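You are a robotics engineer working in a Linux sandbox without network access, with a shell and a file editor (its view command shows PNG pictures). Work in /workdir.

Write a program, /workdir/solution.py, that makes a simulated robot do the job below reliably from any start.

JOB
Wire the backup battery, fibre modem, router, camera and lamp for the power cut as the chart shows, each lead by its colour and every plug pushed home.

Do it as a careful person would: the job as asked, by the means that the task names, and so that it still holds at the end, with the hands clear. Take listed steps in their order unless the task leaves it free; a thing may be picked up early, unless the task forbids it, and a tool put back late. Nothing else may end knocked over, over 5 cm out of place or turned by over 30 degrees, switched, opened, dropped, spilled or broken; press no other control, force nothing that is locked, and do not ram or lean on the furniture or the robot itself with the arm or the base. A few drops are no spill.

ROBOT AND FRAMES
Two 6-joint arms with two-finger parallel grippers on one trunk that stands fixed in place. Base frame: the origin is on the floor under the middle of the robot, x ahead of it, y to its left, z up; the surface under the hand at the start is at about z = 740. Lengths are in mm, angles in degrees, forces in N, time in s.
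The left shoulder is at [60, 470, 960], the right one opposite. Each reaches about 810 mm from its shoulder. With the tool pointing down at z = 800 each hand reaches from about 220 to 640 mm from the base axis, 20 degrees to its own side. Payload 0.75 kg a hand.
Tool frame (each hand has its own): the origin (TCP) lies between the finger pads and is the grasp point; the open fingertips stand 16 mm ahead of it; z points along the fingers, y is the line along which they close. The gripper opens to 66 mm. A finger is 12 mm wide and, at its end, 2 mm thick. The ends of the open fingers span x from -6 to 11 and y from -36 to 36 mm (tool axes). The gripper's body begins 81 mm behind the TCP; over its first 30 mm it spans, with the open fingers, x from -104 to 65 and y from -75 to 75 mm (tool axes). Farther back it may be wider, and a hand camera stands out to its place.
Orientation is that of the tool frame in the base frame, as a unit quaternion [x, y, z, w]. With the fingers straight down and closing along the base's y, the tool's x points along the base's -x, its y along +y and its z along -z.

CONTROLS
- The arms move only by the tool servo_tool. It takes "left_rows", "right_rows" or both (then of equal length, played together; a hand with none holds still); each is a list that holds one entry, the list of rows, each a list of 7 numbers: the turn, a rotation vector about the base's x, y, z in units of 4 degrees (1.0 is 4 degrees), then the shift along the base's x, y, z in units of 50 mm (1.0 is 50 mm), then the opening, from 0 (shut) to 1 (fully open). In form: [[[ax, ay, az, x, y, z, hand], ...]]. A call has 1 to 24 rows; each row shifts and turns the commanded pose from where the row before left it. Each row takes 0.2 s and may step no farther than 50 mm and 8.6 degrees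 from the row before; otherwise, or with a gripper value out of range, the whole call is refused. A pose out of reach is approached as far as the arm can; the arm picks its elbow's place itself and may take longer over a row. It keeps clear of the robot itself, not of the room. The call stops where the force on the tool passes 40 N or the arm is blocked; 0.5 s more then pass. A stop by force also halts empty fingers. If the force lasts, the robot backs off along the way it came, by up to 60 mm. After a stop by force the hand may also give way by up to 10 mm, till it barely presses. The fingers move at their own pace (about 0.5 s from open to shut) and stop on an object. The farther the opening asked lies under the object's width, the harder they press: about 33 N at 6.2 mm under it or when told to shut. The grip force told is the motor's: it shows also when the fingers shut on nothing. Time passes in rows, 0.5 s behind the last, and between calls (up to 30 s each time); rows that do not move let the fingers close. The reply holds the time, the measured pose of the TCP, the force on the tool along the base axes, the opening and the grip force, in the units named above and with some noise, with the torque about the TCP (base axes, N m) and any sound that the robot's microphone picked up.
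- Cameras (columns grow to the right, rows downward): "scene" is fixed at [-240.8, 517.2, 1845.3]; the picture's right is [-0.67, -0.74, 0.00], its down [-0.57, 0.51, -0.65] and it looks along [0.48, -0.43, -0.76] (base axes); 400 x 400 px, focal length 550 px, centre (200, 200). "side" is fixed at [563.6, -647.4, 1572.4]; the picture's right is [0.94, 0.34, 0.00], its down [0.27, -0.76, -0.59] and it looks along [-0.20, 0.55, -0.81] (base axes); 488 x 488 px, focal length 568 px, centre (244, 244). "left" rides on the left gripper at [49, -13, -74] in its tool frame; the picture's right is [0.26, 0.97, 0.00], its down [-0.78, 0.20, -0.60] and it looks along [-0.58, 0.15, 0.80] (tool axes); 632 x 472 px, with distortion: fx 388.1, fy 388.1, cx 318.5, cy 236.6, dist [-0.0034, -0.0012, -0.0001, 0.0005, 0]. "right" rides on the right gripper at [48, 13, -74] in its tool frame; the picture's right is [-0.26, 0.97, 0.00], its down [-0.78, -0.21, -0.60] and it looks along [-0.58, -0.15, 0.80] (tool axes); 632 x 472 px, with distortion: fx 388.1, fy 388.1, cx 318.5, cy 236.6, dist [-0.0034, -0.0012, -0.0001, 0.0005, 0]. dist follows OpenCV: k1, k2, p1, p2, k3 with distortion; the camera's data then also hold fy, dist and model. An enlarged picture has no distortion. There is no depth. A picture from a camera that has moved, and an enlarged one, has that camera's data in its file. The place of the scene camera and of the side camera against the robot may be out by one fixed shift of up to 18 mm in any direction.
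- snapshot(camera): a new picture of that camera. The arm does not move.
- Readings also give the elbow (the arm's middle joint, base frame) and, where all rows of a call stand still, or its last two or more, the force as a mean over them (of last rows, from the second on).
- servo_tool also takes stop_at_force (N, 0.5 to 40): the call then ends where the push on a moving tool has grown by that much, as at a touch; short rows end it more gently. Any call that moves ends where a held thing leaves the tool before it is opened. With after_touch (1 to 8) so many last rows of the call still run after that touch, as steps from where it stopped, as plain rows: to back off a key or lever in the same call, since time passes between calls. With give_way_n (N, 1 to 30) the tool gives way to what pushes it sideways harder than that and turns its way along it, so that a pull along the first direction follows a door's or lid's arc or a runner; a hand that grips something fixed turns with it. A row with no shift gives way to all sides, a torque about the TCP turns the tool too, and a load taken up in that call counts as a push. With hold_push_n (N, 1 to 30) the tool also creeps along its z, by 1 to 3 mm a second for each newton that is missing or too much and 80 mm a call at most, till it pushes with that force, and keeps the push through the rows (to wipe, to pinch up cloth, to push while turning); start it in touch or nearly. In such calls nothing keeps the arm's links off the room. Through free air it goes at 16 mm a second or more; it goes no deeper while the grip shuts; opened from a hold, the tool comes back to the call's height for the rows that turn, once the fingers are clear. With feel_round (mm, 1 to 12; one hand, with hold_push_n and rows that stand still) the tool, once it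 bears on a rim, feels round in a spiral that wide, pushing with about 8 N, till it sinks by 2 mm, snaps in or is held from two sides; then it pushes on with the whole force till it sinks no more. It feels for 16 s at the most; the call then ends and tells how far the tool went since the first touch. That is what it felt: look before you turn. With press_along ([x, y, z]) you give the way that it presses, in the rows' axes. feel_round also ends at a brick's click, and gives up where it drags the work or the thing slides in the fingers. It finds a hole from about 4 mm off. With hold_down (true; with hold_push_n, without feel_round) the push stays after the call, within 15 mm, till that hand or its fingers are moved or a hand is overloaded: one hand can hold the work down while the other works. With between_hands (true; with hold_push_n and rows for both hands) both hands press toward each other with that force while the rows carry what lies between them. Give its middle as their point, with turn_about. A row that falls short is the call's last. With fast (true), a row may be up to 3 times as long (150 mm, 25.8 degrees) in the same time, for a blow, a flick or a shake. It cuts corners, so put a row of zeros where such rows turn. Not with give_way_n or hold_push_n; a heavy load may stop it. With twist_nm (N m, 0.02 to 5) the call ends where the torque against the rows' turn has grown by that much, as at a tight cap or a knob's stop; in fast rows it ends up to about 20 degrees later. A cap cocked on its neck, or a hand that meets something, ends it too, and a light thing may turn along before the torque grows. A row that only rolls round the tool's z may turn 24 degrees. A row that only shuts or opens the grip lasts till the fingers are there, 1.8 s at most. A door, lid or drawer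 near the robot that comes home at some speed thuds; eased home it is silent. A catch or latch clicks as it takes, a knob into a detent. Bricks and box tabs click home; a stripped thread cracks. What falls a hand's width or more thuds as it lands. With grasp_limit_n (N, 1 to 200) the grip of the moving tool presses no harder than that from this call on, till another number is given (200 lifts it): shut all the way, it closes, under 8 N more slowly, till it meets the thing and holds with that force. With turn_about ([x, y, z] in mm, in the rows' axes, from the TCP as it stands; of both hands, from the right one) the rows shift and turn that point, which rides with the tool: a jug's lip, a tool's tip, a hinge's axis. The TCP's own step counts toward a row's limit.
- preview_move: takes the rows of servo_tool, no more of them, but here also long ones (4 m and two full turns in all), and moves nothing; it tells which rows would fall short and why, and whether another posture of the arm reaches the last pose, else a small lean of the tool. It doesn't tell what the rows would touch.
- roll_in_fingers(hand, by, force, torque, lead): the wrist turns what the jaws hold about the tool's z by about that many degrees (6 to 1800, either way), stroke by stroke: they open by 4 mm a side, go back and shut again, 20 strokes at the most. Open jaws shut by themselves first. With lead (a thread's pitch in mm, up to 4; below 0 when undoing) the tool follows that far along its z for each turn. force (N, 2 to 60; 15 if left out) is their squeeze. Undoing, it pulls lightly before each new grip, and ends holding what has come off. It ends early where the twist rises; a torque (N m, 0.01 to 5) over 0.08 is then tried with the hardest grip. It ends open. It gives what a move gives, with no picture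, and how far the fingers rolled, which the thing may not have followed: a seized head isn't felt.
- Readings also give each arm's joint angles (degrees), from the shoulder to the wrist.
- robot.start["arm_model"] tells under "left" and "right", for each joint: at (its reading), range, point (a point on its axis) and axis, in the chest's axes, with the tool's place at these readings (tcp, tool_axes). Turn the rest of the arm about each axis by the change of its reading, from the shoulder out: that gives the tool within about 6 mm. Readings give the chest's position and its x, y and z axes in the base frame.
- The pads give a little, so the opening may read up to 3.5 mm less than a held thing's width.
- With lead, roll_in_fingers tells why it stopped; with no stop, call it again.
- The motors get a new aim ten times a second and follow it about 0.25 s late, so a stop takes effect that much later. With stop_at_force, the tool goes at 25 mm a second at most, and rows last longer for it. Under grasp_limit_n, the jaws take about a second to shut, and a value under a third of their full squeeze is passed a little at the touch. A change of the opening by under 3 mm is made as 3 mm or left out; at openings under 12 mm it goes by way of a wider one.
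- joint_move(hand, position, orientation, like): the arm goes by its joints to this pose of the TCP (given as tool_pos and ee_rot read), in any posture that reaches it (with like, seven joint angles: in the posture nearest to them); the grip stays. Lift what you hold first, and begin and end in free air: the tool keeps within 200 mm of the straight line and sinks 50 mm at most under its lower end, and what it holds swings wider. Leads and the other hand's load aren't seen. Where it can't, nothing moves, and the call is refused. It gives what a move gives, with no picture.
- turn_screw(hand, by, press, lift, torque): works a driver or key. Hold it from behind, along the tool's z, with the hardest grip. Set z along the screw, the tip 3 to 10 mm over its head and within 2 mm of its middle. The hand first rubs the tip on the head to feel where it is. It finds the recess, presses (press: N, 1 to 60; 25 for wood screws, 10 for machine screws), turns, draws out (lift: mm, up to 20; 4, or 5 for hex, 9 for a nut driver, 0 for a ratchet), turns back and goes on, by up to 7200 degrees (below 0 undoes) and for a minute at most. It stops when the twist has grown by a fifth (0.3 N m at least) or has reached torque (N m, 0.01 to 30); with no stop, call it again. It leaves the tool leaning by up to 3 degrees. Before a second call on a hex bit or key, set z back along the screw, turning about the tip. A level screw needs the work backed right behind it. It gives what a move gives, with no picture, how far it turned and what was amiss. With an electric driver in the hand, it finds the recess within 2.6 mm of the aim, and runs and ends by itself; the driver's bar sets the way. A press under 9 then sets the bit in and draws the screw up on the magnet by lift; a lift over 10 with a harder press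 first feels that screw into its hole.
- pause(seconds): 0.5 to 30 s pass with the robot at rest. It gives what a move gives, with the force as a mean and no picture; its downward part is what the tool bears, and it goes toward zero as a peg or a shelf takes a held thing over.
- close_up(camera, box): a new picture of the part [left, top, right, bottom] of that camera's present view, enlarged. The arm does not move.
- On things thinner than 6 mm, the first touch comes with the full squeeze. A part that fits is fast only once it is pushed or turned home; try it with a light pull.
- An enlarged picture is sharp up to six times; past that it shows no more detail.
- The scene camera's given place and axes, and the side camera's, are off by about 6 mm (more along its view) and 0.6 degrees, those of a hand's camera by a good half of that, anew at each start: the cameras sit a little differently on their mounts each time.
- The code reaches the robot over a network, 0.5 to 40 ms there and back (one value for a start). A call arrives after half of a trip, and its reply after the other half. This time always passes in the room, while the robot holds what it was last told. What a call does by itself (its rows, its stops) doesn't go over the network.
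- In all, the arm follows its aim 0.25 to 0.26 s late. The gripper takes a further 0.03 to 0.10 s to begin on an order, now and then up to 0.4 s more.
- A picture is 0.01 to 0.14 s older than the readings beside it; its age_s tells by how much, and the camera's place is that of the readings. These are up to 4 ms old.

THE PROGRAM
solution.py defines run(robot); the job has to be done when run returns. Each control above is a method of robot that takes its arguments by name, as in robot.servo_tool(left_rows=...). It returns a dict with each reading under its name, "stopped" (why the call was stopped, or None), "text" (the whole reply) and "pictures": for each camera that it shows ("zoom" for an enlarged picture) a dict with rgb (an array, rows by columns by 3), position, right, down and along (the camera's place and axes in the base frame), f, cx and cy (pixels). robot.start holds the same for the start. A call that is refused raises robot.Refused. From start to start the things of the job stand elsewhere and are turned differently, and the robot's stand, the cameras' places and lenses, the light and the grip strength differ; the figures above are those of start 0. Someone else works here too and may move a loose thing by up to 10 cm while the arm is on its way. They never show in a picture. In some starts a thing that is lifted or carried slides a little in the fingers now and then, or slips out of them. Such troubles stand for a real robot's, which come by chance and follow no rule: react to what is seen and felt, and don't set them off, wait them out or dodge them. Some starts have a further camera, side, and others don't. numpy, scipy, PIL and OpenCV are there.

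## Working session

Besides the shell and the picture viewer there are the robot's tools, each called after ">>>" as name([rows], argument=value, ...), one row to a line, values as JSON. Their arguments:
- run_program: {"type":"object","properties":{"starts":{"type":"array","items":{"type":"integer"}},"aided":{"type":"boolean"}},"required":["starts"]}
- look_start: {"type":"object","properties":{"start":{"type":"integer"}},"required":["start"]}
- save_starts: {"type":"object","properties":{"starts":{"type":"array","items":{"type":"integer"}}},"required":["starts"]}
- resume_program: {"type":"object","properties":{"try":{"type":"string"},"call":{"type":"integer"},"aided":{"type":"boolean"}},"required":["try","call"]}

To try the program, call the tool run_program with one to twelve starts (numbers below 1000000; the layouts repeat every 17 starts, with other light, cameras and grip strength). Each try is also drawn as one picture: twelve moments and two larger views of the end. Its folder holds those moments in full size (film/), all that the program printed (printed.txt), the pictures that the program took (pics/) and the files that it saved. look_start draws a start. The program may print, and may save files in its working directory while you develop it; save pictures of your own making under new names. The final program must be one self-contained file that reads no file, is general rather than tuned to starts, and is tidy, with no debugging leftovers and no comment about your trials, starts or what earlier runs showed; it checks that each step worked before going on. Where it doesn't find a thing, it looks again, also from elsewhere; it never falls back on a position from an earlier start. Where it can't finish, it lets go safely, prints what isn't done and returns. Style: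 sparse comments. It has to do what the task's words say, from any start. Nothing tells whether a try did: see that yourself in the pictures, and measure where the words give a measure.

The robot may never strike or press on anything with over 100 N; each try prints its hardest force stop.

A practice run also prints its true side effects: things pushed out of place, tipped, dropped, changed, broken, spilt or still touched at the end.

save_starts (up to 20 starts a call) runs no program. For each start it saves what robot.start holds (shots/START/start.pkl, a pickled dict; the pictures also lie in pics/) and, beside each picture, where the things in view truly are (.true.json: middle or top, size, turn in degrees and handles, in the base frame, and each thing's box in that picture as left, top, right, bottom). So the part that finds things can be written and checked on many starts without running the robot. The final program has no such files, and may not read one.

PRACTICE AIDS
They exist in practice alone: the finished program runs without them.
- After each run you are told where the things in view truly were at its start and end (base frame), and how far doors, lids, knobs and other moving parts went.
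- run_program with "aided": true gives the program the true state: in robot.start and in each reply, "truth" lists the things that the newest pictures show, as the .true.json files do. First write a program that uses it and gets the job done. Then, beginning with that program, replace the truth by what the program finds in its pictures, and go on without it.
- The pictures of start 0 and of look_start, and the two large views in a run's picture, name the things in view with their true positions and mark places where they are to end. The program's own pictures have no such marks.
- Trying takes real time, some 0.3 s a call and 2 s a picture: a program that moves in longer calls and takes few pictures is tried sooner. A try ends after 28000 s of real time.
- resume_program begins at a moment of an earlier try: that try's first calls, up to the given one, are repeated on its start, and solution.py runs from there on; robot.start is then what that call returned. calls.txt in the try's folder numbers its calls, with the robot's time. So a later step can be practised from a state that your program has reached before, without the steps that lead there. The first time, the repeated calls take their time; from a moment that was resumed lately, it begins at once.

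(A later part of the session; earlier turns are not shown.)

```bash
cd /workdir; cat src/a_base.py src/b_arm.py; cat dbg.py
```

```text
"""Wires the backup battery, fibre modem, router, camera and lamp as the chart shows.

Lengths are in mm. Board frame: the origin is on the table under the middle of the
devices' front faces, x leads into the sockets, y runs left along the board, z is up.
"""
import itertools
from collections import Counter, namedtuple

import cv2
import numpy as np
from scipy.optimize import least_squares, minimize
from scipy.spatial.transform import Rotation

UP = np.array([0., 0., 1.])
NOMINAL_TABLE = 740.
SOCKET_HEIGHT = 40.

# y of the middle, width, depth, height, and the grey of the case and of its lettering
Device = namedtuple('Device', 'y width depth height shade ink')
DEVICES = {
    'FIBRE': Device(318, 100, 80, 68, .95, 0),
    'ROUTER': Device(158, 155, 100, 68, .12, 1),
    'BACKUP': Device(-42, 195, 105, 91, .55, 1),
    'CAMERA': Device(-217, 94, 75, 68, .95, 0),
    'LAMP': Device(-335, 70, 70, 68, .75, 0),
}
Socket = namedtuple('Socket', 'device label y kind colour')
SOCKETS = [
    Socket('FIBRE', 'LAN', 23, 'network', 'yellow'),
    Socket('FIBRE', '9V', -23, 'barrel', 'red'),
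    Socket('ROUTER', 'WAN', 46, 'network', 'yellow'),
    Socket('ROUTER', '12V', 0, 'barrel', 'black'),
    Socket('ROUTER', 'LAN', -46, 'network', 'blue'),
    Socket('BACKUP', '9V', 69, 'barrel', 'red'),
    Socket('BACKUP', '12V', 23, 'barrel', 'black'),
    Socket('BACKUP', 'USB A', -23, 'usb-a', 'white'),
    Socket('BACKUP', 'USB B', -69, 'usb-a', 'green'),
    Socket('CAMERA', 'LAN', 23, 'network', 'blue'),
    Socket('CAMERA', '5V', -23, 'usb-c', 'white'),
    Socket('LAMP', '5V', 0, 'usb-c', 'green'),
]
# body and metal tip as length, width, height; the socket's mouth as width, height
Kind = namedtuple('Kind', 'body tip mouth round')
KINDS = {
    'network': Kind((23, 14, 12), (14, 11.7, 8), (12.7, 9), False),
    'barrel': Kind((24, 12, 12), (10, 5.5, 5.5), (6.5, 6.5), True),
    'usb-a': Kind((23, 17, 10), (10, 12, 4.5), (13, 5.5), False),
    'usb-c': Kind((21, 13, 9), (7, 8.3, 2.6), (9.3, 3.6), False),
}
LEAD_LENGTHS = {'yellow': 390, 'red': 522, 'black': 429, 'blue': 558, 'white': 426, 'green': 475}


def place_of(socket):
    return DEVICES[socket.device].y + socket.y


def mate_of(socket):
    return next(other for other in SOCKETS if other.colour == socket.colour and other != socket)


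class Trouble(Exception):
    """A step did not work."""


def turn(vector):
    return Rotation.from_rotvec(vector).as_matrix()


def turn_between(start, end):
    return Rotation.from_matrix(end @ start.T).as_rotvec()


def turn_about(axis, angle):
    x, y, z = axis
    cross = np.array([[0, -z, y], [z, 0, -x], [-y, x, 0]])
    return np.eye(3) + np.sin(angle) * cross + (1 - np.cos(angle)) * cross @ cross


def angle_about(axis, a, b):
    return np.arctan2(np.linalg.det([axis, a, b]), a @ b - (axis @ a) * (axis @ b))


def heading(yaw, pitch=0., roll=0.):
    """Axes whose x points toward yaw, raised by pitch, and rolled about the level line (degrees)."""
    yaw, pitch, roll = np.radians([yaw, pitch, roll])
    return turn_about(UP, yaw) @ turn_about((1, 0, 0), roll) @ turn_about((0, 1, 0), -pitch)


def hand_axes(yaw, pitch, roll=0.):
    """Fingers down, then raised toward yaw by pitch; the camera looks toward yaw."""
    return heading(yaw, pitch, roll) * [-1, 1, -1]


def folded(roll):
    """A roll within 90 degrees either way; a plug looks the same after half a turn."""
    return (roll + 90) % 180 - 90


def unit(vector):
    return np.asarray(vector) / np.linalg.norm(vector)


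class Pose:
    def __init__(self, p, R):
        self.p, self.R = np.asarray(p, float), R

    def __matmul__(self, other):
        return Pose(self(other.p), self.R @ other.R)

    def __call__(self, points):
        return np.asarray(points) @ self.R.T + self.p

    def local(self, points):
        return (np.asarray(points) - self.p) @ self.R

    def inverse(self):
        return Pose(-self.p @ self.R, self.R.T)

    def shifted(self, step):
        return Pose(self.p + step, self.R)

    def varied(self, change):
        """Shifted along and turned about its own axes (mm, degrees)."""
        return self @ Pose(change[:3], turn(np.radians(change[3:])))

    def toward(self, other, share):
        return Pose(self.p + share * (other.p - self.p), turn(share * turn_between(self.R, other.R)) @ self.R)

    @property
    def yaw(self):
        return np.degrees(np.arctan2(self.R[1, 0], self.R[0, 0]))


JOINTS = [0, 1, 3, 4, 5, 6]
FRICTION = np.radians([.25, .55, .4, .15, .08, .3])
STIFFNESS = np.array([64., 280, 260, 45, 120, 10])
USUAL_SAG, SAG_SPREAD = np.radians([[0, .6, -.9, 0, 0, 0], [1, 1.8, 3.5, 2.7, 2.5, 3.3]])
FULL_OPENING = 66.
MOST_LAG = 68.
# how large the errors tend to be: joint offsets, joint flex under weight, the camera's shift and turn, the shoulder's shift
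ARM_ERRORS = np.r_[[3.] * 6, [.001, .3, .3, .5, .5, .001], [6.] * 3, [.4] * 3, [1.5] * 3]


class Arm:
    """One arm, commanded in joint space so that offsets, sag and friction can be made up for."""

    def __init__(self, robot, side):
        self.robot, self.side = robot, side
        self.sign = 1 if side == 'left' else -1
        start = robot.start
        model, chest = start['arm_model'][side], np.array(start['chest position'])
        self.zero = np.radians(model['at'])[JOINTS]
        self.limits = np.radians(model['range'])[JOINTS]
        self.points = np.array(model['point'])[JOINTS] + chest
        self.axes = np.array([unit(model['axis'][j]) for j in JOINTS])
        self.tool_zero = Pose(model['tcp'] + chest, Rotation.from_matrix(np.array(model['tool_axes']).T).as_matrix())
        self.heard_snap = self.heard_pop = self.stopped = False
        self.read(start)
        picture = start['pictures'][side]
        axes = Rotation.from_matrix(np.transpose([picture[name] for name in ('right', 'down', 'along')])).as_matrix()
        self.rated_mount = self.chain(self.q)[0].inverse() @ Pose(picture['position'], axes)
        self.lens, self.picture_size = lens_of(picture), np.array(picture['rgb'].shape[1::-1])
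        self.set_errors(np.zeros(len(ARM_ERRORS)))
        self.command, self.sag, self.opening = self.q.copy(), np.zeros(6), min(self.width, FULL_OPENING)
        self.load = np.zeros((0, 3))

    def set_errors(self, errors):
        self.errors, self.offset, self.flex = errors, np.radians(errors[:6]), np.radians(errors[6:12]) / 300
        self.mount, self.shoulder_shift = self.rated_mount.varied(errors[12:18]), errors[18:]

    def chain(self, q):
        """The tool's pose and Jacobian."""
        R, t, axes, points = np.eye(3), np.zeros(3), [], []
        for axis, point, angle in zip(self.axes, self.points, q - self.zero):
            axes.append(R @ axis)
            points.append(R @ point + t)
            R = R @ turn_about(axis, angle)
            t = points[-1] - R @ point
        tool = Pose(t, R) @ self.tool_zero
        return tool, np.vstack([np.cross(axes, tool.p - points).T, np.transpose(axes)])

    def solve(self, pose):
        """Joint readings that put the tool at a pose, with the wrist bent down if it can be; None if out of reach."""
        a, (shoulder, elbow, wrist) = self.axes, self.points[[1, 2, 4]]
        reach = pose(self.tool_zero.local(wrist)) - shoulder - self.shoulder_shift
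        upper, fore, fingers = shoulder - elbow, wrist - elbow, self.tool_zero.R[:, 2]
        cosine = (upper @ upper + fore @ fore - reach @ reach) / (2 * np.linalg.norm(upper) * np.linalg.norm(fore))
        if abs(cosine) > .995:
            return None
        bend, along = angle_about(a[2], upper, fore), a[3] * np.sign(a[3] @ fore)
        t0 = angle_about(a[0], wrist - shoulder, reach)
        t2 = np.sign(bend) * np.arccos(cosine) - bend
        t1 = angle_about(a[1], turn_about(a[2], t2) @ fore - upper, turn_about(a[0], -t0) @ reach)
        rest = (turn_about(a[0], t0) @ turn_about(a[1], t1) @ turn_about(a[2], t2)).T @ pose.R @ self.tool_zero.R.T
        tilt = angle_about(a[4], along, fingers)
        for way in (np.sign(tilt), -np.sign(tilt)):
            t4 = way * np.arccos(np.clip(along @ rest @ fingers, -1, 1)) - tilt
            t3 = angle_about(a[3], turn_about(a[4], t4) @ fingers, rest @ fingers)
            t5 = angle_about(a[5], a[4], (turn_about(a[3], t3) @ turn_about(a[4], t4)).T @ rest @ a[4])
            q = (self.zero + [t0, t1, t2, t3, t4, t5] - self.offset + np.pi) % (2 * np.pi) - np.pi
            if abs(q[3]) < np.radians(140):
                return q

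    def slack(self, pose):
        """How many degrees a pose keeps from the joints' limits and from a straight elbow or wrist."""
        q = self.solve(pose)
        if q is None:
            return -90.
        room = np.degrees(np.minimum(q - self.limits[:, 0], self.limits[:, 1] - q))
        _, _, elbow, twist, wrist, _ = np.degrees(q)
        if wrist < 0:
            return min(room.min() - 2, 166 - elbow, -5 - wrist, wrist + 35, 40 - abs(twist), 3)
        return min(room.min() - 2, 158 - elbow, elbow - 20, wrist - 6, 140 - abs(twist))

    def long_way_round(self, start, end):
        """Whether the wrist's limit makes it turn against the short way between two poses."""
        halfway = self.chain((self.solve(start) + self.solve(end)) / 2)[0]
        return np.linalg.norm(turn_between(halfway.R, start.toward(end, .5).R)) > np.pi / 2

    def read(self, reply):
        q = np.radians(reply[self.side + '_joint angles'])[JOINTS]
        tool, jacobian = self.chain(q)
        told = Rotation.from_quat(reply[self.side + '_ee_rot']).as_matrix()
        weight = np.repeat([1 / .08, 1 / .0007], 3)
        miss = np.r_[reply[self.side + '_tool_pos'] - tool.p, turn_between(tool.R, told)] * weight
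        self.q = q + np.linalg.lstsq(np.vstack([jacobian * weight[:, None], np.eye(6) / .001]), np.r_[miss, np.zeros(6)])[0]
        sounds = reply.get('text', '').partition('heard:')[2]
        self.force, self.width = np.array(reply[self.side + '_wrist_force']), reply[self.side + '_gripper_width']
        self.heard_snap |= 'snap' in sounds
        self.heard_pop |= 'pop' in sounds

    def tool(self, q=None, levers=None):
        """Where the tool truly is at these joint readings."""
        q = self.q if q is None else q
        levers = self.chain(q)[1][2] if levers is None else levers
        return self.chain(q + self.offset + self.flex * levers)[0].shifted(self.shoulder_shift)

    def joints_for(self, pose):
        q = self.solve(pose)
        if q is None:
            raise Trouble('a pose is out of reach')
        tool, jacobian = self.tool(q), self.chain(q + self.offset)[1]
        return q + np.linalg.lstsq(jacobian, np.r_[pose.p - tool.p, turn_between(tool.R, pose.R)], rcond=1e-5)[0]

    def between(self, start, end, step):
        """Joint angles after start up to end, in steps that fit a row."""
        a, b = self.chain(start)[0], self.chain(end)[0]
        count = int(1 + max(np.linalg.norm(b.p - a.p) / step, np.degrees(np.abs(end - start).sum()) / 16,
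                            np.degrees(np.linalg.norm(turn_between(a.R, b.R))) / 6.5))
        return [start + (end - start) * k / count for k in range(1, count + 1)]

    def route(self, poses, step=35., q=None):
        """A joint path along straight lines through the poses; awkward stretches are bridged by the joints."""
        path = [self.q if q is None else q]
        start = self.tool(path[0])
        for pose in poses:
            count = int(1 + max(np.linalg.norm(pose.p - start.p) / step, np.linalg.norm(turn_between(start.R, pose.R)) / .11))
            stops = [start.toward(pose, k / count) for k in range(1, count)]
            stops, last = [self.joints_for(stop) for stop in stops if self.slack(stop) > 0], self.joints_for(pose)
            for stop in [stop for stop in stops if np.sign(path[-1][4]) == np.sign(stop[4]) == np.sign(last[4])] + [last]:
                path += self.between(path[-1], stop, step * 1.2)
            start = pose
        return path

    def send(self, commands):
        """Plays joint commands as rows; raises Trouble if the arm was held up."""
        commands = [q for a, b in zip([self.command] + commands, commands) for q in self.between(a, b, 45)]
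        for first in range(0, len(commands), 24):
            batch = commands[first:first + 24]
            poses = [self.chain(q)[0] for q in [self.command] + batch]
            rows = np.array([[*np.degrees(turn_between(a.R, b.R)) / 4, *(b.p - a.p) / 50, self.opening / FULL_OPENING]
                             for a, b in zip(poses, poses[1:])])
            reply = self.robot.servo_tool(**{self.side + '_rows': [rows.round(9).tolist()]})
            self.read(reply)
            self.command = batch[-1]
            note(self, reply)  #D
            if reply['stopped'] or 'out of reach' in reply['text']:
                self.sag = USUAL_SAG + np.clip(self.sag - USUAL_SAG, -SAG_SPREAD / 3, SAG_SPREAD / 3)
                self.command, self.stopped = self.q + self.sag, True
                raise Trouble(f'the {self.side} arm was held up: {reply["stopped"] or "out of reach"}')

    def handy(self, pose):
        """Whether a pose is in reach without the wrist swinging round."""
        q = self.solve(pose)
        return q is not None and np.abs(q - self.q).max() < np.radians(100)

    def move(self, *poses, step=35.):
        if not all(map(self.handy, poses)):
            raise Trouble(f'the {self.side} wrist would have to swing round')
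        self.follow(self.route(poses, step))

    def follow(self, path):
        """Leads each joint by its friction the way it turns, and learns how far it sags."""
        lead, commands = self.command - self.q - self.sag, []
        for before, q in zip(path, path[1:]):
            way = np.sign(q - before) * (np.abs(q - before) > FRICTION * .05)
            lead = np.where(way, way * FRICTION, lead)
            commands.append(q + self.sag + lead)
        if len(commands) == 1:
            commands.insert(0, (self.command + commands[0]) / 2)
        self.send(commands + commands[-1:])
        moved = (self.q - path[0]) * np.sign(lead) > np.radians([.05, .05, .05, .15, .15, .2])
        self.sag = np.where(moved | (np.abs(self.q - path[0]) > .02), self.command - self.q - lead, self.sag)

    def resync(self):
        """A stop leaves the command only roughly known; in free air a move by the joints sets it exactly."""
        if self.stopped:
            q = self.q  #D
            self.command = self.q + USUAL_SAG
            pose, like = self.chain(self.command)[0], np.insert(np.degrees(self.command), 2, 0)
            self.read(self.robot.joint_move(hand=self.side, position=pose.p.tolist(), like=like.tolist(),
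                                            orientation=Rotation.from_matrix(pose.R).as_quat().tolist()))
            print('   resync', np.degrees(self.sag), np.degrees(self.command - self.q), np.degrees(self.q - q))  #D
            self.sag, self.stopped = self.command - self.q, False

    def nudge(self, step):
        """Shifts the command without turning it; the arm follows turns only in coarse steps."""
        goal, q = self.chain(self.command)[0].shifted(step), self.command
        for _ in range(4):
            tool, jacobian = self.chain(q)
            q = q + np.linalg.solve(jacobian, np.r_[goal.p - tool.p, turn_between(tool.R, goal.R)])
        self.send([q, q])

    def glide(self, point, target, direction, distances):
        """Steers a point on the tool along a line, stopping at these distances from a target. Returns the error across."""
        for distance in distances:
            error = target - self.tool()(point)
            ahead = error @ direction
            advance = np.clip(ahead - distance, .3, 2.2 + .6 * max(distance, 0))
            self.nudge(direction * advance + .7 * (error - ahead * direction))
        return np.linalg.norm(np.cross(target - self.tool()(point), direction))

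    def bend(self, point, direction, force, capped=True):
        """How far to command the joints beyond their place to press along a direction through a point on the tool.
        What the soft first joint cannot give is made up by a slight side load."""
        tool, jacobian = self.chain(self.q + self.offset)
        levers = jacobian[:3].T + np.cross(jacobian[3:].T, tool.R @ point)
        straight, sideways = (levers @ way / 1000 / STIFFNESS for way in (direction * force, np.cross(UP, direction)))
        most = MOST_LAG / max(np.linalg.norm(levers[0]), 610) if capped else np.inf
        return straight - sideways * (straight[0] - np.clip(straight[0], -most, most)) / sideways[0]

    def grip(self, opening):
        self.opening = min(opening, FULL_OPENING)
        self.send([self.command] * 3)

    def look(self):
        return View(self, self.robot.snapshot(camera=self.side)['pictures'][self.side])

    def zoom(self, points):
        """An enlarged picture that holds the points."""
        size = self.picture_size
        pixels = project(self.lens, (self.tool() @ self.mount).local(points))
        share = np.clip((np.ptp(pixels, axis=0) / size).max(), 1 / 6, 1)
        corner = np.clip((pixels.min(0) + pixels.max(0) - share * size) / 2, 0, (1 - share) * size)
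        box = np.r_[corner, corner + share * size].round(1).tolist()
        return View(self, self.robot.close_up(camera=self.side, box=box)['pictures']['zoom'])

    def aim(self, target, distance, axes, row=0.):
        """The tool pose from which the camera sees the target; row is its angle above the picture's middle."""
        ray = self.mount.R @ unit([0, np.tan(np.radians(row)), 1])
        return Pose(target - axes @ (self.mount.p + ray * distance), axes)


FINGER_OUTLINE = np.array([(-1.3, 0, 15.6), (8.4, 0, 15.6), (-1.3, 1.4, 15.6), (8.4, 1.4, 15.6),
                           (-27, 6.5, -58), (-27, 20, -58), (23, 2.5, -58), (23, 34.5, -58), (0, 30, -72)])
Lens = namedtuple('Lens', 'focal centre dist')


def lens_of(picture):
    return Lens(np.array([picture['f'], picture.get('fy', picture['f'])]),
                np.array([picture['cx'], picture['cy']]) - .5, np.array(picture.get('dist', np.zeros(5))))


def project(lens, points):
    k1, k2, p1, p2, k3 = lens.dist
    depth = np.maximum(points[..., 2], 1)
    x, y = points[..., 0] / depth, points[..., 1] / depth
    r2 = np.minimum(x * x + y * y, 3)
    gain = 1 + r2 * (k1 + r2 * (k2 + r2 * k3))
    bent = np.stack([x * gain + 2 * p1 * x * y + p2 * (r2 + 2 * x * x), y * gain + 2 * p2 * x * y + p1 * (r2 + 2 * y * y)], -1)
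    return bent * lens.focal + lens.centre


def like_wood(rgb):
    red, green, blue = np.moveaxis(rgb + 8., -1, 0)
    return (red > 1.3 * green) & (red < 2.3 * green) & (green > 1.25 * blue)


class View:
    """A hand camera's picture with the joint readings that it was taken at."""

    def __init__(self, arm, picture):
        self.arm, self.q, self.rgb = arm, arm.q.copy(), np.ascontiguousarray(picture['rgb'])
        self.lens, self.width, self.levers = lens_of(picture), arm.width, arm.chain(self.q)[1][2]
        self.grey = cv2.cvtColor(self.rgb, cv2.COLOR_RGB2GRAY).astype(np.float32)
        self.wood = np.median(np.r_[self.rgb[like_wood(self.rgb), 0], 80.])
        self.call = getattr(arm.robot, 'calls', 0)  #D
        self.update()

    def update(self):
        self.tool = self.arm.tool(self.q, self.levers)
        self.camera = self.tool @ self.arm.mount

    def pixels(self, points):
        return project(self.lens, self.camera.local(points))

    def sample(self, image, points, outside=0):
        where = self.pixels(points).astype(np.float32)
        return cv2.remap(image, where, None, cv2.INTER_LINEAR, borderValue=outside)

    def scale(self, point, direction):
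        """Pixels per mm along a direction."""
        return np.linalg.norm(self.pixels(point + direction) - self.pixels(point))

    def finger_mask(self, margin, sides=(1, -1)):
        """The pixels that the fingers cover, with a margin in mm; side 1 is the finger next to the camera."""
        mask = np.zeros(self.grey.shape, np.uint8)
        for side in sides:
            finger = (FINGER_OUTLINE[:, None] + corners((-margin, margin) * 3) + [0, self.width / 2, 0]).reshape(-1, 3)
            pixels = project(self.lens._replace(dist=np.zeros(5)), self.arm.mount.local(finger * [1, -side * self.arm.sign, 1]))
            cv2.fillConvexPoly(mask, cv2.convexHull(pixels.round().astype(np.int32)), 1)
        return mask
import pickle, time, os, sys
np.set_printoptions(precision=2, suppress=True, linewidth=190)
LOG = []
CALL_CAP = 2400


def note(arm, reply):
    extra = [l for l in reply['text'].split('\n') if not l.startswith(('left_', 'right_', 'chest', 'clock', 'stops so far')) and 'joints allow' not in l]
    if extra or reply['stopped']:
        print('  NOTE', getattr(arm.robot, 'calls', 0), reply['clock'], reply['stopped'], extra)
    LOG.append(('move', getattr(arm.robot, 'calls', 0), arm.side, arm.command.copy(), arm.q.copy(), arm.sag.copy(), arm.force.copy(), arm.width))


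class Recorder:
    def __init__(self, robot):
        self.inner, self.start, self.calls, self.record, self.truth = robot, robot.start, 0, [], robot.start.get('truth')
        self.Refused = robot.Refused

    def __getattr__(self, name):
        if name.startswith('__') or name == 'inner':
        def call(**kw):
            self.calls += 1
            if self.calls > CALL_CAP: raise RuntimeError('call cap')
            reply = getattr(self.inner, name)(**kw)
            light = dict(reply)
            if 'pictures' in light:
                light['pictures'] = {k: dict({a: b for a, b in v.items() if a != 'rgb'}, png=cv2.imencode('.png', np.ascontiguousarray(v['rgb']), [cv2.IMWRITE_PNG_COMPRESSION, 1])[1]) for k, v in reply['pictures'].items()}
            if reply.get('truth'):
                self.truth = reply['truth']
            self.record.append((self.calls, name, kw, light))
            return reply
        return call

    def save(self):
        pickle.dump(dict(start=self.start, record=self.record, log=LOG), open('log.pkl', 'wb'))
        ims = [im for f in FITS for im in f]
        for k in range(0, len(ims), 16):
            page = (ims[k:k + 16] + [np.zeros_like(ims[0])] * 16)[:16]
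            cv2.imwrite(f'fits{k // 16}.jpg', np.vstack([np.hstack(page[i:i + 4]) for i in range(0, 16, 4)]))


FITS = []


def show_fit(views, plug, change, edges):
    print(f'   fit {views[-1].call} v{len(views)} {plug.colour} {plug.kind} {plug.score:.2f}', change, round(plug.roll))
    ims = []
    for v, e in zip(views, edges):
        P = plug.pose @ Pose(np.zeros(3), heading(0, 0, plug.roll)); pts, n, scale = outline(v, P, plug.kind); u = v.pixels(P(pts)); c = v.pixels(plug.pose([-13, 0, 0]))
        k = 7 / scale; M = np.array([[-k, 0, 160 + k * c[0]], [0, -k, 140 + k * c[1]]])
        im = cv2.warpAffine((255 * (v.rgb / 255.) ** .7).astype('u1')[..., ::-1].copy(), M, (320, 280), flags=cv2.INTER_LINEAR)
        for p in u @ M[:, :2].T + M[:, 2]: cv2.circle(im, tuple((p * 8).astype(int)), 5, (255, 0, 255), -1, cv2.LINE_AA, 3)
        for p in e[2] @ M[:, :2].T + M[:, 2]: cv2.circle(im, tuple((p * 8).astype(int)), 5, (255, 255, 0), -1, cv2.LINE_AA, 3)
        cv2.putText(im, f'{v.call} {plug.kind} {plug.score:.2f}', (3, 14), 0, .5, (255, 255, 255)); ims.append(im)
    FITS.append(ims)


def checkpoint(job, **more):
    robot = job.robot
    views, job.board.sightings, fit = job.board.sightings, [], job.board.__dict__.pop('fit', None)
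    job.__dict__.pop('views', None)
    state = dict(job={k: v for k, v in job.__dict__.items() if k not in ('robot', 'arms', 'board', 'planner')}, state=job.board.state, more=more, filled=job.board.filled,
                 planner=dict(labels=job.planner.labels, setbacks=job.planner.setbacks, steps=dict(job.planner.steps), strikes=dict(job.planner.strikes), on_top=job.planner.on_top),
                 arms=[{k: v for k, v in a.__dict__.items() if k != 'robot'} for a in job.arms])
    job.board.sightings = views
    pickle.dump(flatten(state, job), open(f'ck{robot.calls}.pkl', 'wb')); print('CHECKPOINT', robot.calls)


def flatten(x, job):
    if isinstance(x, Pose): return ('@Pose', x.p, x.R)
    if isinstance(x, Arm): return ('@Arm', job.arms.index(x))
    if hasattr(x, '_fields'): return ('@' + type(x).__name__, *[flatten(v, job) for v in x])
    if isinstance(x, dict): return ('@dict', [(flatten(k, job), flatten(v, job)) for k, v in x.items()])
    if isinstance(x, set): return ('@set', [flatten(v, job) for v in x])
    if isinstance(x, (list, tuple)): return type(x)(flatten(v, job) for v in x)
    return x


def unflatten(x, job):
    if isinstance(x, tuple) and x and isinstance(x[0], str) and x[0].startswith('@'):
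        if x[0] == '@Arm': return job.arms[x[1]]
        if x[0] == '@dict': return {unflatten(k, job): unflatten(v, job) for k, v in x[1]}
        if x[0] == '@set': return {unflatten(v, job) for v in x[1]}
        return globals()[x[0][1:]](*[unflatten(v, job) for v in x[1:]])
    if isinstance(x, str): return x.removesuffix(' on edge')
    if isinstance(x, (list, tuple)): return type(x)(unflatten(v, job) for v in x)
    return x


def restore(robot, run, call):
    start = robot.start
    robot.start = pickle.load(open(f'/workdir/runs/{run}/log.pkl', 'rb'))['start']
    job = Job(robot); robot.calls = call
    state = unflatten(pickle.load(open(f'/workdir/runs/{run}/ck{call}.pkl', 'rb')), job)
    job.__dict__.update(state['job']); job.board.set_state(state['state'])
    for a, d in zip(job.arms, state['arms']): a.__dict__.update(d)
    job.board.filled = state.get('filled', job.board.filled)
    if 'planner' in state:
        job.planner.__dict__.update(state['planner']); job.planner.steps, job.planner.strikes = Counter(job.planner.steps), Counter(job.planner.strikes)
    else:
        job.planner.labels = job.__dict__.pop('labels')[12:, :910]
    return job, state['more']


PAL = np.array([(0, 255, 255), (0, 0, 255), (0, 0, 0), (255, 80, 0), (255, 255, 255), (0, 200, 0), (90, 90, 90), (40, 70, 110), (60, 100, 150)], 'u1')


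def show_map(job):
    im = PAL[job.planner.labels][::-1, ::-1].copy(); cv2.putText(im, str(job.robot.calls), (3, 280), 0, .6, (255, 255, 255))
    cv2.imwrite(f'map{job.robot.calls:04d}.png', im)
```

```bash
cd /workdir; cat src/c_board.py src/d_space.py src/e_table.py
```

```text
LABEL_WIDTHS = {'LAN': 32.5, 'WAN': 37, '9V': 19, '12V': 28.5, '5V': 19, 'USB A': 36.5, 'USB B': 36.5}


def face_grid(face, left, right, top, bottom, scale):
    """Points on an upright plane, as the pixels of a picture seen from the front."""
    y, z = np.meshgrid(np.arange(left, right - 1e-6, -1 / scale), np.arange(top, bottom - 1e-6, -1 / scale))
    return face(np.stack([0 * y, y, z], -1))


def draw_socket(socket, scale, half_width, top, bottom):
    """What a socket and its label look like from the front."""
    device, kind, fine = DEVICES[socket.device], KINDS[socket.kind], 4
    grid = face_grid(Pose(np.zeros(3), np.eye(3)), half_width + 1, -half_width - 1, top + 1, bottom - 1, scale * fine)
    y, z = grid[..., 1], grid[..., 2]
    width, height = kind.mouth
    edge = np.hypot(y, z) - width / 2 if kind.round else np.maximum(abs(y) - width / 2, abs(z) - height / 2)
    image = np.select([edge < 0, edge < .8], [0, .9], device.shade)
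    text = np.zeros((120, 500), np.uint8)
    cv2.putText(text, socket.label, (20, 100), cv2.FONT_HERSHEY_SIMPLEX, 3, 1, 12)
    left, upper, columns, rows = cv2.boundingRect(text)
    column = left + columns * (.5 - y / LABEL_WIDTHS[socket.label])
    row = upper + rows * (.5 - (z - 17.5) / (8.8 if 'USB' in socket.label else 11.5))
    image[cv2.remap(text, column.astype(np.float32), row.astype(np.float32), cv2.INTER_NEAREST) > 0] = device.ink
    border = int(scale * fine)
    return cv2.GaussianBlur(image.astype(np.float32), (0, 0), fine * .4)[border:-border:fine, border:-border:fine]


def best_match(image, template):
    """The best correlation and its (column, row) to a fraction of a pixel."""
    scores = cv2.matchTemplate(image, template, cv2.TM_CCOEFF_NORMED)
    _, best, _, (column, row) = cv2.minMaxLoc(scores)
    if not (0 < column < scores.shape[1] - 1 and 0 < row < scores.shape[0] - 1):
        return 0., np.zeros(2)
    lines = scores[row, column - 1:column + 2], scores[row - 1:row + 2, column]
    return best, np.array([column, row]) + [(a - c) / (2 * min(a + c - 2 * b, -1e-9)) for a, b, c in lines]


def match_socket(view, socket, face, margin, likeness=.8):
    """Where a socket that is expected at the origin of face appears on that plane, or None."""
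    width, height = KINDS[socket.kind].mouth
    blur = [.7 / max(view.scale(face.p, face.R[:, k]), .01) for k in (1, 2)]
    if max(blur) > 1.6:
        return None
    with_label, mouth_alone = (20, 26, -8), (round(width / 2) + 3, round(height / 2) + 3, -round(height / 2) - 3)
    for box, reach, needed in [(with_label, margin, .62)] * (margin > 3) + [(mouth_alone, min(margin, 3), likeness)]:
        half, top, bottom = box
        template = cv2.GaussianBlur(draw_socket(socket, 4, *box), (0, 0), 4 * blur[0], sigmaY=4 * blur[1])
        image = view.sample(view.grey, face_grid(face, half + reach, -half - reach, top + reach, bottom - reach, 4))
        score, place = best_match(image, template)
        if score < needed:
            return None
        face = face.shifted(face.R @ [0, *(reach - place / 4)])
    return face.p


def search_devices(view):
    """Tries distances and slants for the router's and the battery's faces. Returns score, name and pose."""
    templates = {name: cv2.GaussianBlur(np.hstack([draw_socket(socket, 1, 23, 26, -8)[:, :-1] for socket in SOCKETS
                                                   if socket.device == name]), (0, 0), .8) for name in ('ROUTER', 'BACKUP')}
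    best, eye = (0, None, None), view.camera.p
    grain = np.random.default_rng(0).normal(0, 2, (121, 601)).astype(np.float32)
    for distance, yaw, roll in itertools.product(130 * 1.06 ** np.arange(20), (-9, -4.5, 0, 4.5, 9), (-8, -4, 0, 4, 8)):
        face = Pose([eye[0] + distance, eye[1], NOMINAL_TABLE + SOCKET_HEIGHT], heading(yaw, 0, roll))
        image = view.sample(view.grey, face_grid(face, 300, -300, 70, -50, 1)) + grain
        for name, template in templates.items():
            score, (column, row) = best_match(image, template)
            if score > best[0]:
                best = score, name, Pose(face([0, 300 - column - template.shape[1] / 2, 70 - row - 26]), face.R)
    return best


class Board:
    """The board's pose, found together with the errors of the arms from many sightings of its sockets."""

    def __init__(self, arms):
        self.arms, self.sightings, self.filled = arms, [], set()
        self.pose, self.state = None, np.zeros(5 + len(DEVICES))

    def set_state(self, state):
        """x, y, z, yaw and roll of the board, then each device's shift along it."""
        self.state = state
        self.pose = Pose(state[:3], heading(state[3], 0, state[4]))

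    def mouth(self, socket):
        y = place_of(socket) + self.state[5 + list(DEVICES).index(socket.device)]
        return Pose(self.pose([0, y, SOCKET_HEIGHT]), self.pose.R)

    def find(self, view):
        """Searches a picture for the router or the backup battery, with no knowledge of where they are."""
        score, name, face = search_devices(view)
        print('find', view.arm.side, name, score, face and face.p, face and face.yaw)  #D
        if score < .5:
            return False
        places = {socket: match_socket(view, socket, face.shifted(face.R[:, 1] * socket.y), 6, .68)
                  for socket in SOCKETS if socket.device == name}
        found = [(view, socket, view.pixels(place)) for socket, place in places.items() if place is not None]
        if len(found) < 3:
            return False
        if self.pose is None:
            self.set_state(np.r_[face([0, -DEVICES[name].y, -SOCKET_HEIGHT]), face.yaw, np.zeros(1 + len(DEVICES))])
        self.sightings += found
        self.adjust()
        return True

    def observe(self, view, margin, sockets=SOCKETS):
        """Adds the sockets that a picture shows near where they are expected. Returns their number."""
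        known = {socket for seen, socket, _ in self.sightings if seen is view}
        count = len(known)
        for socket in sockets:
            mouth = self.mouth(socket)
            inside = view.sample(np.ones_like(view.grey), mouth.p[None, None])[0, 0] > .9
            place = match_socket(view, socket, mouth, margin) if inside and socket not in known else None
            if place is not None:
                self.sightings.append((view, socket, view.pixels(place)))
                count += 1
        return count

    def adjust(self):
        views = list({id(view): view for view, _, _ in self.sightings}.values())
        groups = [[(SOCKETS.index(socket), pixel) for seen, socket, pixel in self.sightings if seen is view] for view in views]
        groups = [(np.array([index for index, _ in group]), np.array([pixel for _, pixel in group])) for group in groups]
        count = len(ARM_ERRORS)
        spread = np.r_[ARM_ERRORS, ARM_ERRORS, [1e4, 1e4, 3, 1e4, .15], [1.] * len(DEVICES)]
        usual = np.zeros(len(spread))
        usual[2 * count + 2] = NOMINAL_TABLE

        def apply(x):
            for k, arm in enumerate(self.arms):
                arm.set_errors(x[count * k:count * (k + 1)])
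            self.set_state(x[2 * count:])
            for view in views:
                view.update()

        def misses(x):
            apply(x)
            mouths = np.array([self.mouth(socket).p for socket in SOCKETS])
            errors = np.vstack([(view.pixels(mouths[index]) - pixels) * view.arm.lens.focal / view.lens.focal / .5
                                for view, (index, pixels) in zip(views, groups)])
            softened = errors / (1 + (errors ** 2).sum(1, keepdims=True) / 9) ** .25
            return np.r_[softened.ravel(), (x - usual) / spread]

        start = np.concatenate([arm.errors for arm in self.arms] + [self.state])
        fit = least_squares(misses, start, method='lm', xtol=1e-4, ftol=1e-3)
        apply(fit.x)
        self.fit = fit  #D


def device_boxes():
    boxes = [(0, device.depth, device.y - device.width / 2, device.y + device.width / 2, 0, device.height)
             for device in DEVICES.values()]
    router, camera, lamp = (DEVICES[name].y for name in ('ROUTER', 'CAMERA', 'LAMP'))
    return boxes + [(0, 115, -383, 383, 0, 26), (80, 100, router - 75, router + 75, 0, 130),
                    (16, 74, camera - 21, camera + 21, 0, 124), (17, 65, lamp - 23, lamp + 23, 145, 185),
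                    (45, 65, lamp - 6, lamp + 6, 0, 160)]


# the devices, the chart behind them and the neighbouring work place, as x, y and z ranges in the board frame
FIXED_BOXES = device_boxes() + [(120, 400, -300, 400, 0, 330), (-300, 400, -900, -490, 0, 260)]
ROBOT_BODY = (-400, 168, -700, 700, 0, 905)


def corners(box):
    return np.array(list(itertools.product(box[0:2], box[2:4], box[4:6])), float)


def wire_frame(vertices):
    """Points along the edges and across the faces of a body with eight corners."""
    steps = np.array([s for s in itertools.product(*[np.linspace(0, 1, 6)] * 3) if 0 in s or 1 in s])
    weights = np.array([np.prod(np.where(corner, steps, 1 - steps), 1) for corner in itertools.product((0, 1), repeat=3)])
    return weights.T @ np.asarray(vertices, float)


HAND_BODY = np.vstack([
    wire_frame(corners((-24, 24, -77, 77, -96, -69))), wire_frame(corners((38, 64, -25, 25, -93, -68))),
    wire_frame(corners((-38, 24, -26, 26, -225, -96))),
    wire_frame([(x, y, z) for (x, z) in ((-106, -98), (-116, -119), (-45, -117), (-70, -138)) for y in (-26, 26)])])
FINGER = np.vstack([wire_frame([(x, y, z) for z, xs, ys in pair for x in xs for y in ys]) for pair in (
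    ((16, (-4, 6), (0, 2.5)), (-42, (-31, 33), (3, 24))), ((-42, (-31, 33), (3, 24)), (-69, (-22, 22), (4, 26))))])


def hand_points(opening):
    finger = FINGER + [0, opening / 2, 0]
    return np.vstack([HAND_BODY, finger, finger * [1, -1, 1]])


def distance_to_boxes(points, boxes):
    boxes = np.asarray(boxes, float)
    roughly = np.maximum(boxes[:, 0::2] - points.max(0), points.min(0) - boxes[:, 1::2]).max(1)
    if roughly.min() > 40:
        return 40
    boxes = boxes[roughly <= 40]
    gaps = np.maximum(boxes[:, 0::2] - points[:, None], points[:, None] - boxes[:, 1::2])
    return min(40, (np.linalg.norm(np.maximum(gaps, 0), axis=2) + np.minimum(gaps.max(2), 0)).min())


def clearance(board, tool, opening, load=np.zeros((0, 3)), own=None):
    """How far a hand keeps from the devices, the plugs in all sockets but its own and the robot, and its body from the table."""
    boxes, points = list(FIXED_BOXES), tool(np.vstack([hand_points(opening), load]))
    for socket in board.filled - {own}:
        y = place_of(socket)
        boxes.append((-38, 0, y - 9, y + 9, SOCKET_HEIGHT - 7, SOCKET_HEIGHT + 6))
    local = board.pose.local(points)
    return min(distance_to_boxes(local, boxes), distance_to_boxes(points, [ROBOT_BODY]), local[:len(HAND_BODY), 2].min() + 6)


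COLOURS = list(LEAD_LENGTHS)
UNSEEN, SHADED, BARE = -3, -2, -1
ROUNDING = 1.5
WOOD_TINT = np.float32([1, .58, .32])
HELD_SPREAD = np.array([1.2, .4, .7, 2, 3, 1.5])
LYING_SPREAD = np.array([3, 3, 1.5, 3, 3, 8])
HOVER_SPREAD = np.array([2, 2, 2, 4, 5, 4])
SEATED_SPREAD = np.array([6, .8, .5, 1, 2, 3])
FIT_REACHES = (4, 2.5, 1.5, .8)
ZONE = (-278, -3, -500, 410)


def disc(radius):
    return cv2.getStructuringElement(cv2.MORPH_ELLIPSE, (2 * radius + 1,) * 2)


def zone_grid(height):
    x, y = np.meshgrid(np.arange(ZONE[0], ZONE[1]), np.arange(ZONE[2], ZONE[3]), indexing='ij')
    return np.stack([x, y, np.full(x.shape, height)], -1).astype(float)


def colourfulness(rgb, colour, wood):
    """Above zero where a pixel is more like a lead of that colour than like wood of that brightness."""
    red, green, blue = np.moveaxis(np.log(rgb + 8.), -1, 0)
    light = red - np.log(wood + 8.)
    if colour == 'black':
        return np.minimum(-light - .6, np.minimum(.5 + red - green, .5 + red - blue))
    if colour == 'white':
        return np.minimum(np.minimum(blue - red + .5, light - .1), np.minimum(.2 + red - green, .25 + red - blue))
    if colour == 'yellow':
        overexposed = rgb[..., 1] > 246
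        return np.minimum(np.minimum(green - blue - np.where(overexposed, .2, .65), .29 - abs(red - green)), light + .1)
    if colour == 'red':
        return np.minimum(red - green - 1, light + .4)
    return np.minimum(blue - red - .35, blue - green) if colour == 'blue' else np.minimum(green - red - .2, green - blue)


def label_table(view, board, most_slant=1.5):
    """A picture as a map of the table at 1 mm a cell: the index of a lead's colour, BARE or UNSEEN."""
    grid = board.pose(zone_grid(5))
    rgb = view.sample(view.rgb, grid).astype(np.float32)
    free = 1 - view.finger_mask(1.5)
    for socket in board.filled:
        around = board.mouth(socket)(corners((-34, 0, -11, 11, -8, 8)))
        if view.camera.local(around)[:, 2].min() > 20:
            cv2.fillConvexPoly(free, cv2.convexHull(view.pixels(around).round().astype(np.int32)), 0)
    free[:2] = free[-2:] = free[:, :2] = free[:, -2:] = 0
    ray = grid - view.camera.p
    seen = (view.sample(free, grid) > 0) & (np.linalg.norm(ray, axis=-1) < most_slant * -ray[..., 2])
    seen &= grid[..., 0] > ROBOT_BODY[1] + 15
    red = rgb[..., 0] + 8
    wooden, wood = (seen & like_wood(rgb)).astype(np.float32), np.full(red.shape, view.wood + 8, np.float32)
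    for size in (30, 9):
        wooden *= red > .6 * wood
        wood = (cv2.GaussianBlur(red * wooden, (0, 0), size) + wood * .02) / (cv2.GaussianBlur(wooden, (0, 0), size) + .02)
    scores = np.array([colourfulness(rgb, colour, wood - 8) for colour in COLOURS])
    labels = np.where(seen, np.where(scores.max(0) > 0, scores.argmax(0), BARE), UNSEEN).astype(np.int8)
    contrast, black = np.linalg.norm(rgb - wood[..., None] * WOOD_TINT, axis=-1), labels == COLOURS.index('black')
    brightness = rgb.max(-1)
    for index in range(len(COLOURS)):
        own = labels == index
        labels[own & ~black & (brightness < .42 * cv2.dilate(brightness * own, disc(4)))] = SHADED
        labels[own & (contrast < .5 * cv2.dilate(contrast * own, disc(2)))] = BARE
    distance = cv2.distanceTransform(((labels < 0) | black).astype(np.uint8), cv2.DIST_L2, 3)
    redness = np.where(black, red / (rgb[..., 2] + 8), 9).astype(np.float32)
    neutral = cv2.dilate(cv2.erode((redness < 1.8).astype(np.uint8), np.ones((2, 2))), disc(1)) > 0
    brown = cv2.erode(redness, disc(3)) > 2.3
    labels[black & ((distance < 4.5) & ~neutral | (distance < 11.5) & brown)] = SHADED
    return labels


def plug_template(kind, yaw, radius):
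    """Weights for a plug seen from above, about the middle of its body: positive on it, negative around it."""
    length, width, _ = KINDS[kind].body
    x, y = np.mgrid[-radius:radius + 1, -radius:radius + 1]
    along, across = np.moveaxis(np.stack([x, y], -1) @ heading(yaw)[:2, :2], -1, 0)
    behind = -along - length / 2
    body = (abs(along) < length / 2) & (abs(across) < width / 2 + .5)
    tail = (behind >= 0) & (behind < 16) & (abs(across) < np.where(behind < 10, 3, 2))
    around = (abs(across) < width / 2 + 7) & (along < length / 2 + 14) & (behind < 12) & ~body & ~tail
    around &= (along < 0) | (abs(across) > KINDS[kind].tip[1] / 2 + 1) | (along > length / 2 + KINDS[kind].tip[0] + 1)
    ahead = (along > length / 2 + 2) & (along < length / 2 + 16) & (abs(across) < 3)
    flanks = body & (abs(across) > 3)
    parts = (.75, flanks), (.25, tail), (-1, around), (-.1, ahead)
    return sum(weight * part / part.sum() for weight, part in parts).astype(np.float32)


# pose: at the body's front face, with x along the plug; roll: how far the plug is rolled about that x from lying flat
Plug = namedtuple('Plug', 'score colour kind pose roll', defaults=(0.,))


def height_of(plug):
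    _, width, height = KINDS[plug.kind].body
    return width * abs(np.sin(np.radians(plug.roll))) + height * abs(np.cos(np.radians(plug.roll)))


def resting(plug, **changes):
    """A plug of another kind or roll in the same place on the table."""
    other = plug._replace(**changes)
    return other._replace(pose=plug.pose.shifted(UP * (height_of(other) - height_of(plug)) / 2))


def find_plugs(labels, colour, board, radius=30):
    """The plugs of one colour on a map, best first."""
    own = labels == COLOURS.index(colour)
    doubtful = (labels == UNSEEN) | (labels >= 0) | ((labels == SHADED) & (colour == 'black'))
    evidence = np.pad(np.where(own, 1, .3 * doubtful).astype(np.float32), radius + 8, constant_values=.3)
    thick = cv2.morphologyEx(own.astype(np.uint8), cv2.MORPH_OPEN, disc(3))
    fullness = cv2.blur(thick.astype(np.float32), (13, 13))
    kinds, found = {socket.kind for socket in SOCKETS if socket.colour == colour}, []
    templates = {(kind, yaw): plug_template(kind, yaw, radius) for kind in kinds for yaw in range(-180, 180, 6)}
    for _ in range(12):
        row, column = np.unravel_index(fullness.argmax(), fullness.shape)
        if fullness[row, column] < .4:
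            break
        cv2.circle(fullness, (int(column), int(row)), 14, 0, -1)
        patch = evidence[row:row + 2 * radius + 17, column:column + 2 * radius + 17]
        matches = {key: cv2.minMaxLoc(cv2.matchTemplate(patch, template, cv2.TM_CCORR)) for key, template in templates.items()}
        (kind, yaw), (_, score, _, (right, down)) = max(matches.items(), key=lambda match: match[1][1])
        length, _, height = KINDS[kind].body
        middle = Pose([row + down - 8 + ZONE[0], column + right - 8 + ZONE[2], height / 2], heading(yaw))
        found.append(Plug(score, colour, kind, board.pose @ middle.shifted(middle.R[:, 0] * length / 2)))
    found.sort(key=lambda plug: -plug.score)
    return [plug for k, plug in enumerate(found) if plug.score > .5 and all(apart(plug, other) for other in found[:k])]


def apart(one, other):
    offset = other.pose.local(one.pose([-11, 0, 0])) + [11, 0, 0]
    return abs(offset[0]) > 19 or abs(offset[1]) > 10


def plug_parts(kind):
    """The vertices of a plug's body and of its boot; x points along the plug from the body's front face."""
    (length, width, height), rounding = KINDS[kind].body, ROUNDING
    angles = np.linspace(0, 2 * np.pi, 32, endpoint=False) + .01
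    ring = np.c_[0 * angles, np.cos(angles), np.sin(angles)]
    core = (ring if KINDS[kind].round else np.sign(ring)) * [0, width / 2 - rounding, height / 2 - rounding]
    body = [core + rounding * np.cos(slope) * ring + [end + way * rounding * (np.sin(slope) - 1), 0, 0]
            for end, way in ((0, 1), (-length, -1)) for slope in np.radians([0, 30, 60, 90])]
    return np.vstack(body), np.vstack([ring * 3.5 - [length, 0, 0], ring * 2.5 - [length + 10, 0, 0]])


def outline(view, pose, kind):
    """Points on a plug's visible outline, in its own frame, and the outward directions there in the picture."""
    parts = plug_parts(kind)
    pixels = [view.pixels(pose(part)).astype(np.float32) for part in parts]
    scale, points, normals = view.lens.focal[0] / view.camera.local(pose.p)[2], [], []
    for k, part in enumerate(parts):
        order = cv2.convexHull(pixels[k], returnPoints=False)[:, 0]
        order = np.r_[order, order[0]]
        steps = np.diff(pixels[k][order], axis=0)
        way = np.r_[0, np.cumsum(np.linalg.norm(steps, axis=1))]
        stops = np.arange(0, way[-1], .7 * scale)
        places = np.transpose([np.interp(stops, way, coordinate) for coordinate in part[order].T])
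        tangents = steps[np.searchsorted(way, stops, 'right') - 1]
        other = cv2.convexHull(pixels[1 - k])
        free = np.array([cv2.pointPolygonTest(other, tuple(pixel), True) < -.8 * scale for pixel in view.pixels(pose(places))])
        free &= places[:, 0] > -KINDS[kind].body[0] - 9
        points.append(places[free])
        normals.append(tangents[free, ::-1] * [1, -1])
    normals = np.vstack(normals)
    return np.vstack(points), normals / np.linalg.norm(normals, axis=1, keepdims=True), scale


def find_edges(view, pose, colour, kind, reach):
    """Looks across a plug's outline, up to reach mm, for the place where its colour ends."""
    points, normals, scale = outline(view, pose, kind)
    pixels, step = view.pixels(pose(points)), max(.08, .4 / scale)
    side = int(max(.5, 2 / scale) / step)
    offsets = np.arange(-int(reach / step) - side, int(reach / step) + side + 1) * step
    lines = (pixels[:, None] + normals[:, None] * offsets[:, None] * scale).astype(np.float32)
    fingers = view.finger_mask(.3, (1, -1) if colour == 'black' else (1,))
    hidden = cv2.remap(fingers, lines, None, cv2.INTER_NEAREST, borderValue=1)
    smooth = cv2.GaussianBlur(view.rgb.astype(np.float32), (0, 0), max(.7, .12 * scale))
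    profiles = cv2.remap(smooth, lines, None, cv2.INTER_LINEAR)
    likeness = np.tanh(colourfulness(profiles, colour, view.wood) / .25)
    slope = np.linalg.norm(np.gradient(np.sqrt(profiles + 8), axis=1), axis=2)
    drop = likeness[:, :-2 * side] - likeness[:, 2 * side:]
    drop[likeness[:, :-2 * side] < -.3] = 0
    merit = np.clip(drop, 0, .8) * slope[:, side:-side] * (1 - .5 * (offsets[side:-side] / reach) ** 2)
    rows, best = np.arange(len(points)), merit.argmax(1) + side
    visible = hidden[:, len(offsets) // 2] == 0
    found = visible & (drop[rows, best - side] > .35) & (hidden[rows, best] == 0)
    before, peak, after = (slope[rows, best + k] for k in (-1, 0, 1))
    shift = offsets[best] + step * np.clip((before - after) / (2 * np.minimum(before + after - 2 * peak, -1e-6)), -1, 1)
    return points[found], normals[found] / scale, (pixels + normals * shift[:, None] * scale)[found], visible.sum()


def fit_plug(views, plug, spread, reaches=FIT_REACHES, first_change=np.zeros(6)):
    """Fits a plug's outline in the pictures. Spread tells how well it is known beforehand (mm and degrees about its
    middle); the new score is the share of its outline that is seen in place."""
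    middle, change = Pose([-KINDS[plug.kind].body[0] / 2, 0, 0], np.eye(3)), np.zeros(6)
    roll = Pose(np.zeros(3), heading(0, 0, plug.roll))

    def moved(change):
        return plug.pose @ middle.varied(first_change + change) @ middle.inverse()

    def gaps(change):
        pose = moved(change) @ roll
        return [((view.pixels(pose(points)) - places) * normals).sum(1)
                for view, (points, normals, places, _) in zip(views, edges)]

    def misses(change):
        errors = np.concatenate(gaps(change)) / (.2 * reach)
        return np.r_[.5 * errors / np.sqrt(1 + errors ** 2), change / spread]

    for reach in reaches:
        edges = [find_edges(view, moved(change) @ roll, plug.colour, plug.kind, reach) for view in views]
        change = least_squares(misses, change, x_scale=spread, xtol=1e-3, ftol=1e-4).x
    score = min((abs(gap) < .45).sum() / max(edge[3], 20) for gap, edge in zip(gaps(change), edges))
    show_fit(views, plug._replace(score=score, pose=moved(change)), first_change + change, edges)  #D
    return plug._replace(score=score, pose=moved(change))


def fit_rolled(views, plug, spread, reaches):
    """Fits a plug on the table together with its roll."""
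    if KINDS[plug.kind].round:
        return fit_plug(views, plug, spread, reaches)
    fitted = fit_plug(views, plug, np.r_[spread[:3], 4 if abs(plug.roll) < 10 else 12, spread[4:]], reaches)
    tilt = np.degrees(np.arctan2(*fitted.pose.R[2, 1:]))
    return fitted._replace(pose=fitted.pose.varied(np.r_[0, 0, 0, -tilt, 0, 0]), roll=folded(plug.roll + tilt))


def fit_lying(view, plug, spread, reaches):
    """Fits a plug on the table; if that goes badly, also as rolled over in other ways."""
    best = fit_rolled([view], plug, spread, reaches)
    for roll in (0, 90, 40, -40):
        if best.score < .7 and not KINDS[plug.kind].round and abs(folded(roll - plug.roll)) > 15:
            other = fit_rolled([view], resting(plug, roll=roll), spread, reaches)
            best = other if other.score > (max(best.score + .15, .55) if roll else best.score) else best
    return best


def fit_held(view, plug):
    """Fits a plug between the fingers, where it may sit askew or have slid."""
    best = plug._replace(score=-1)
    for shift, pitch in ((0, 0), (3, 0), (-3, 0), (0, 10), (0, -10)):
        if best.score < .9:
            other = fit_plug([view], best, HELD_SPREAD, (3, 2, 1.2, .8), np.array([shift, 0, 0, 0, pitch, 0]))
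            best = other if other.score > best.score + .06 else best
    return best
```

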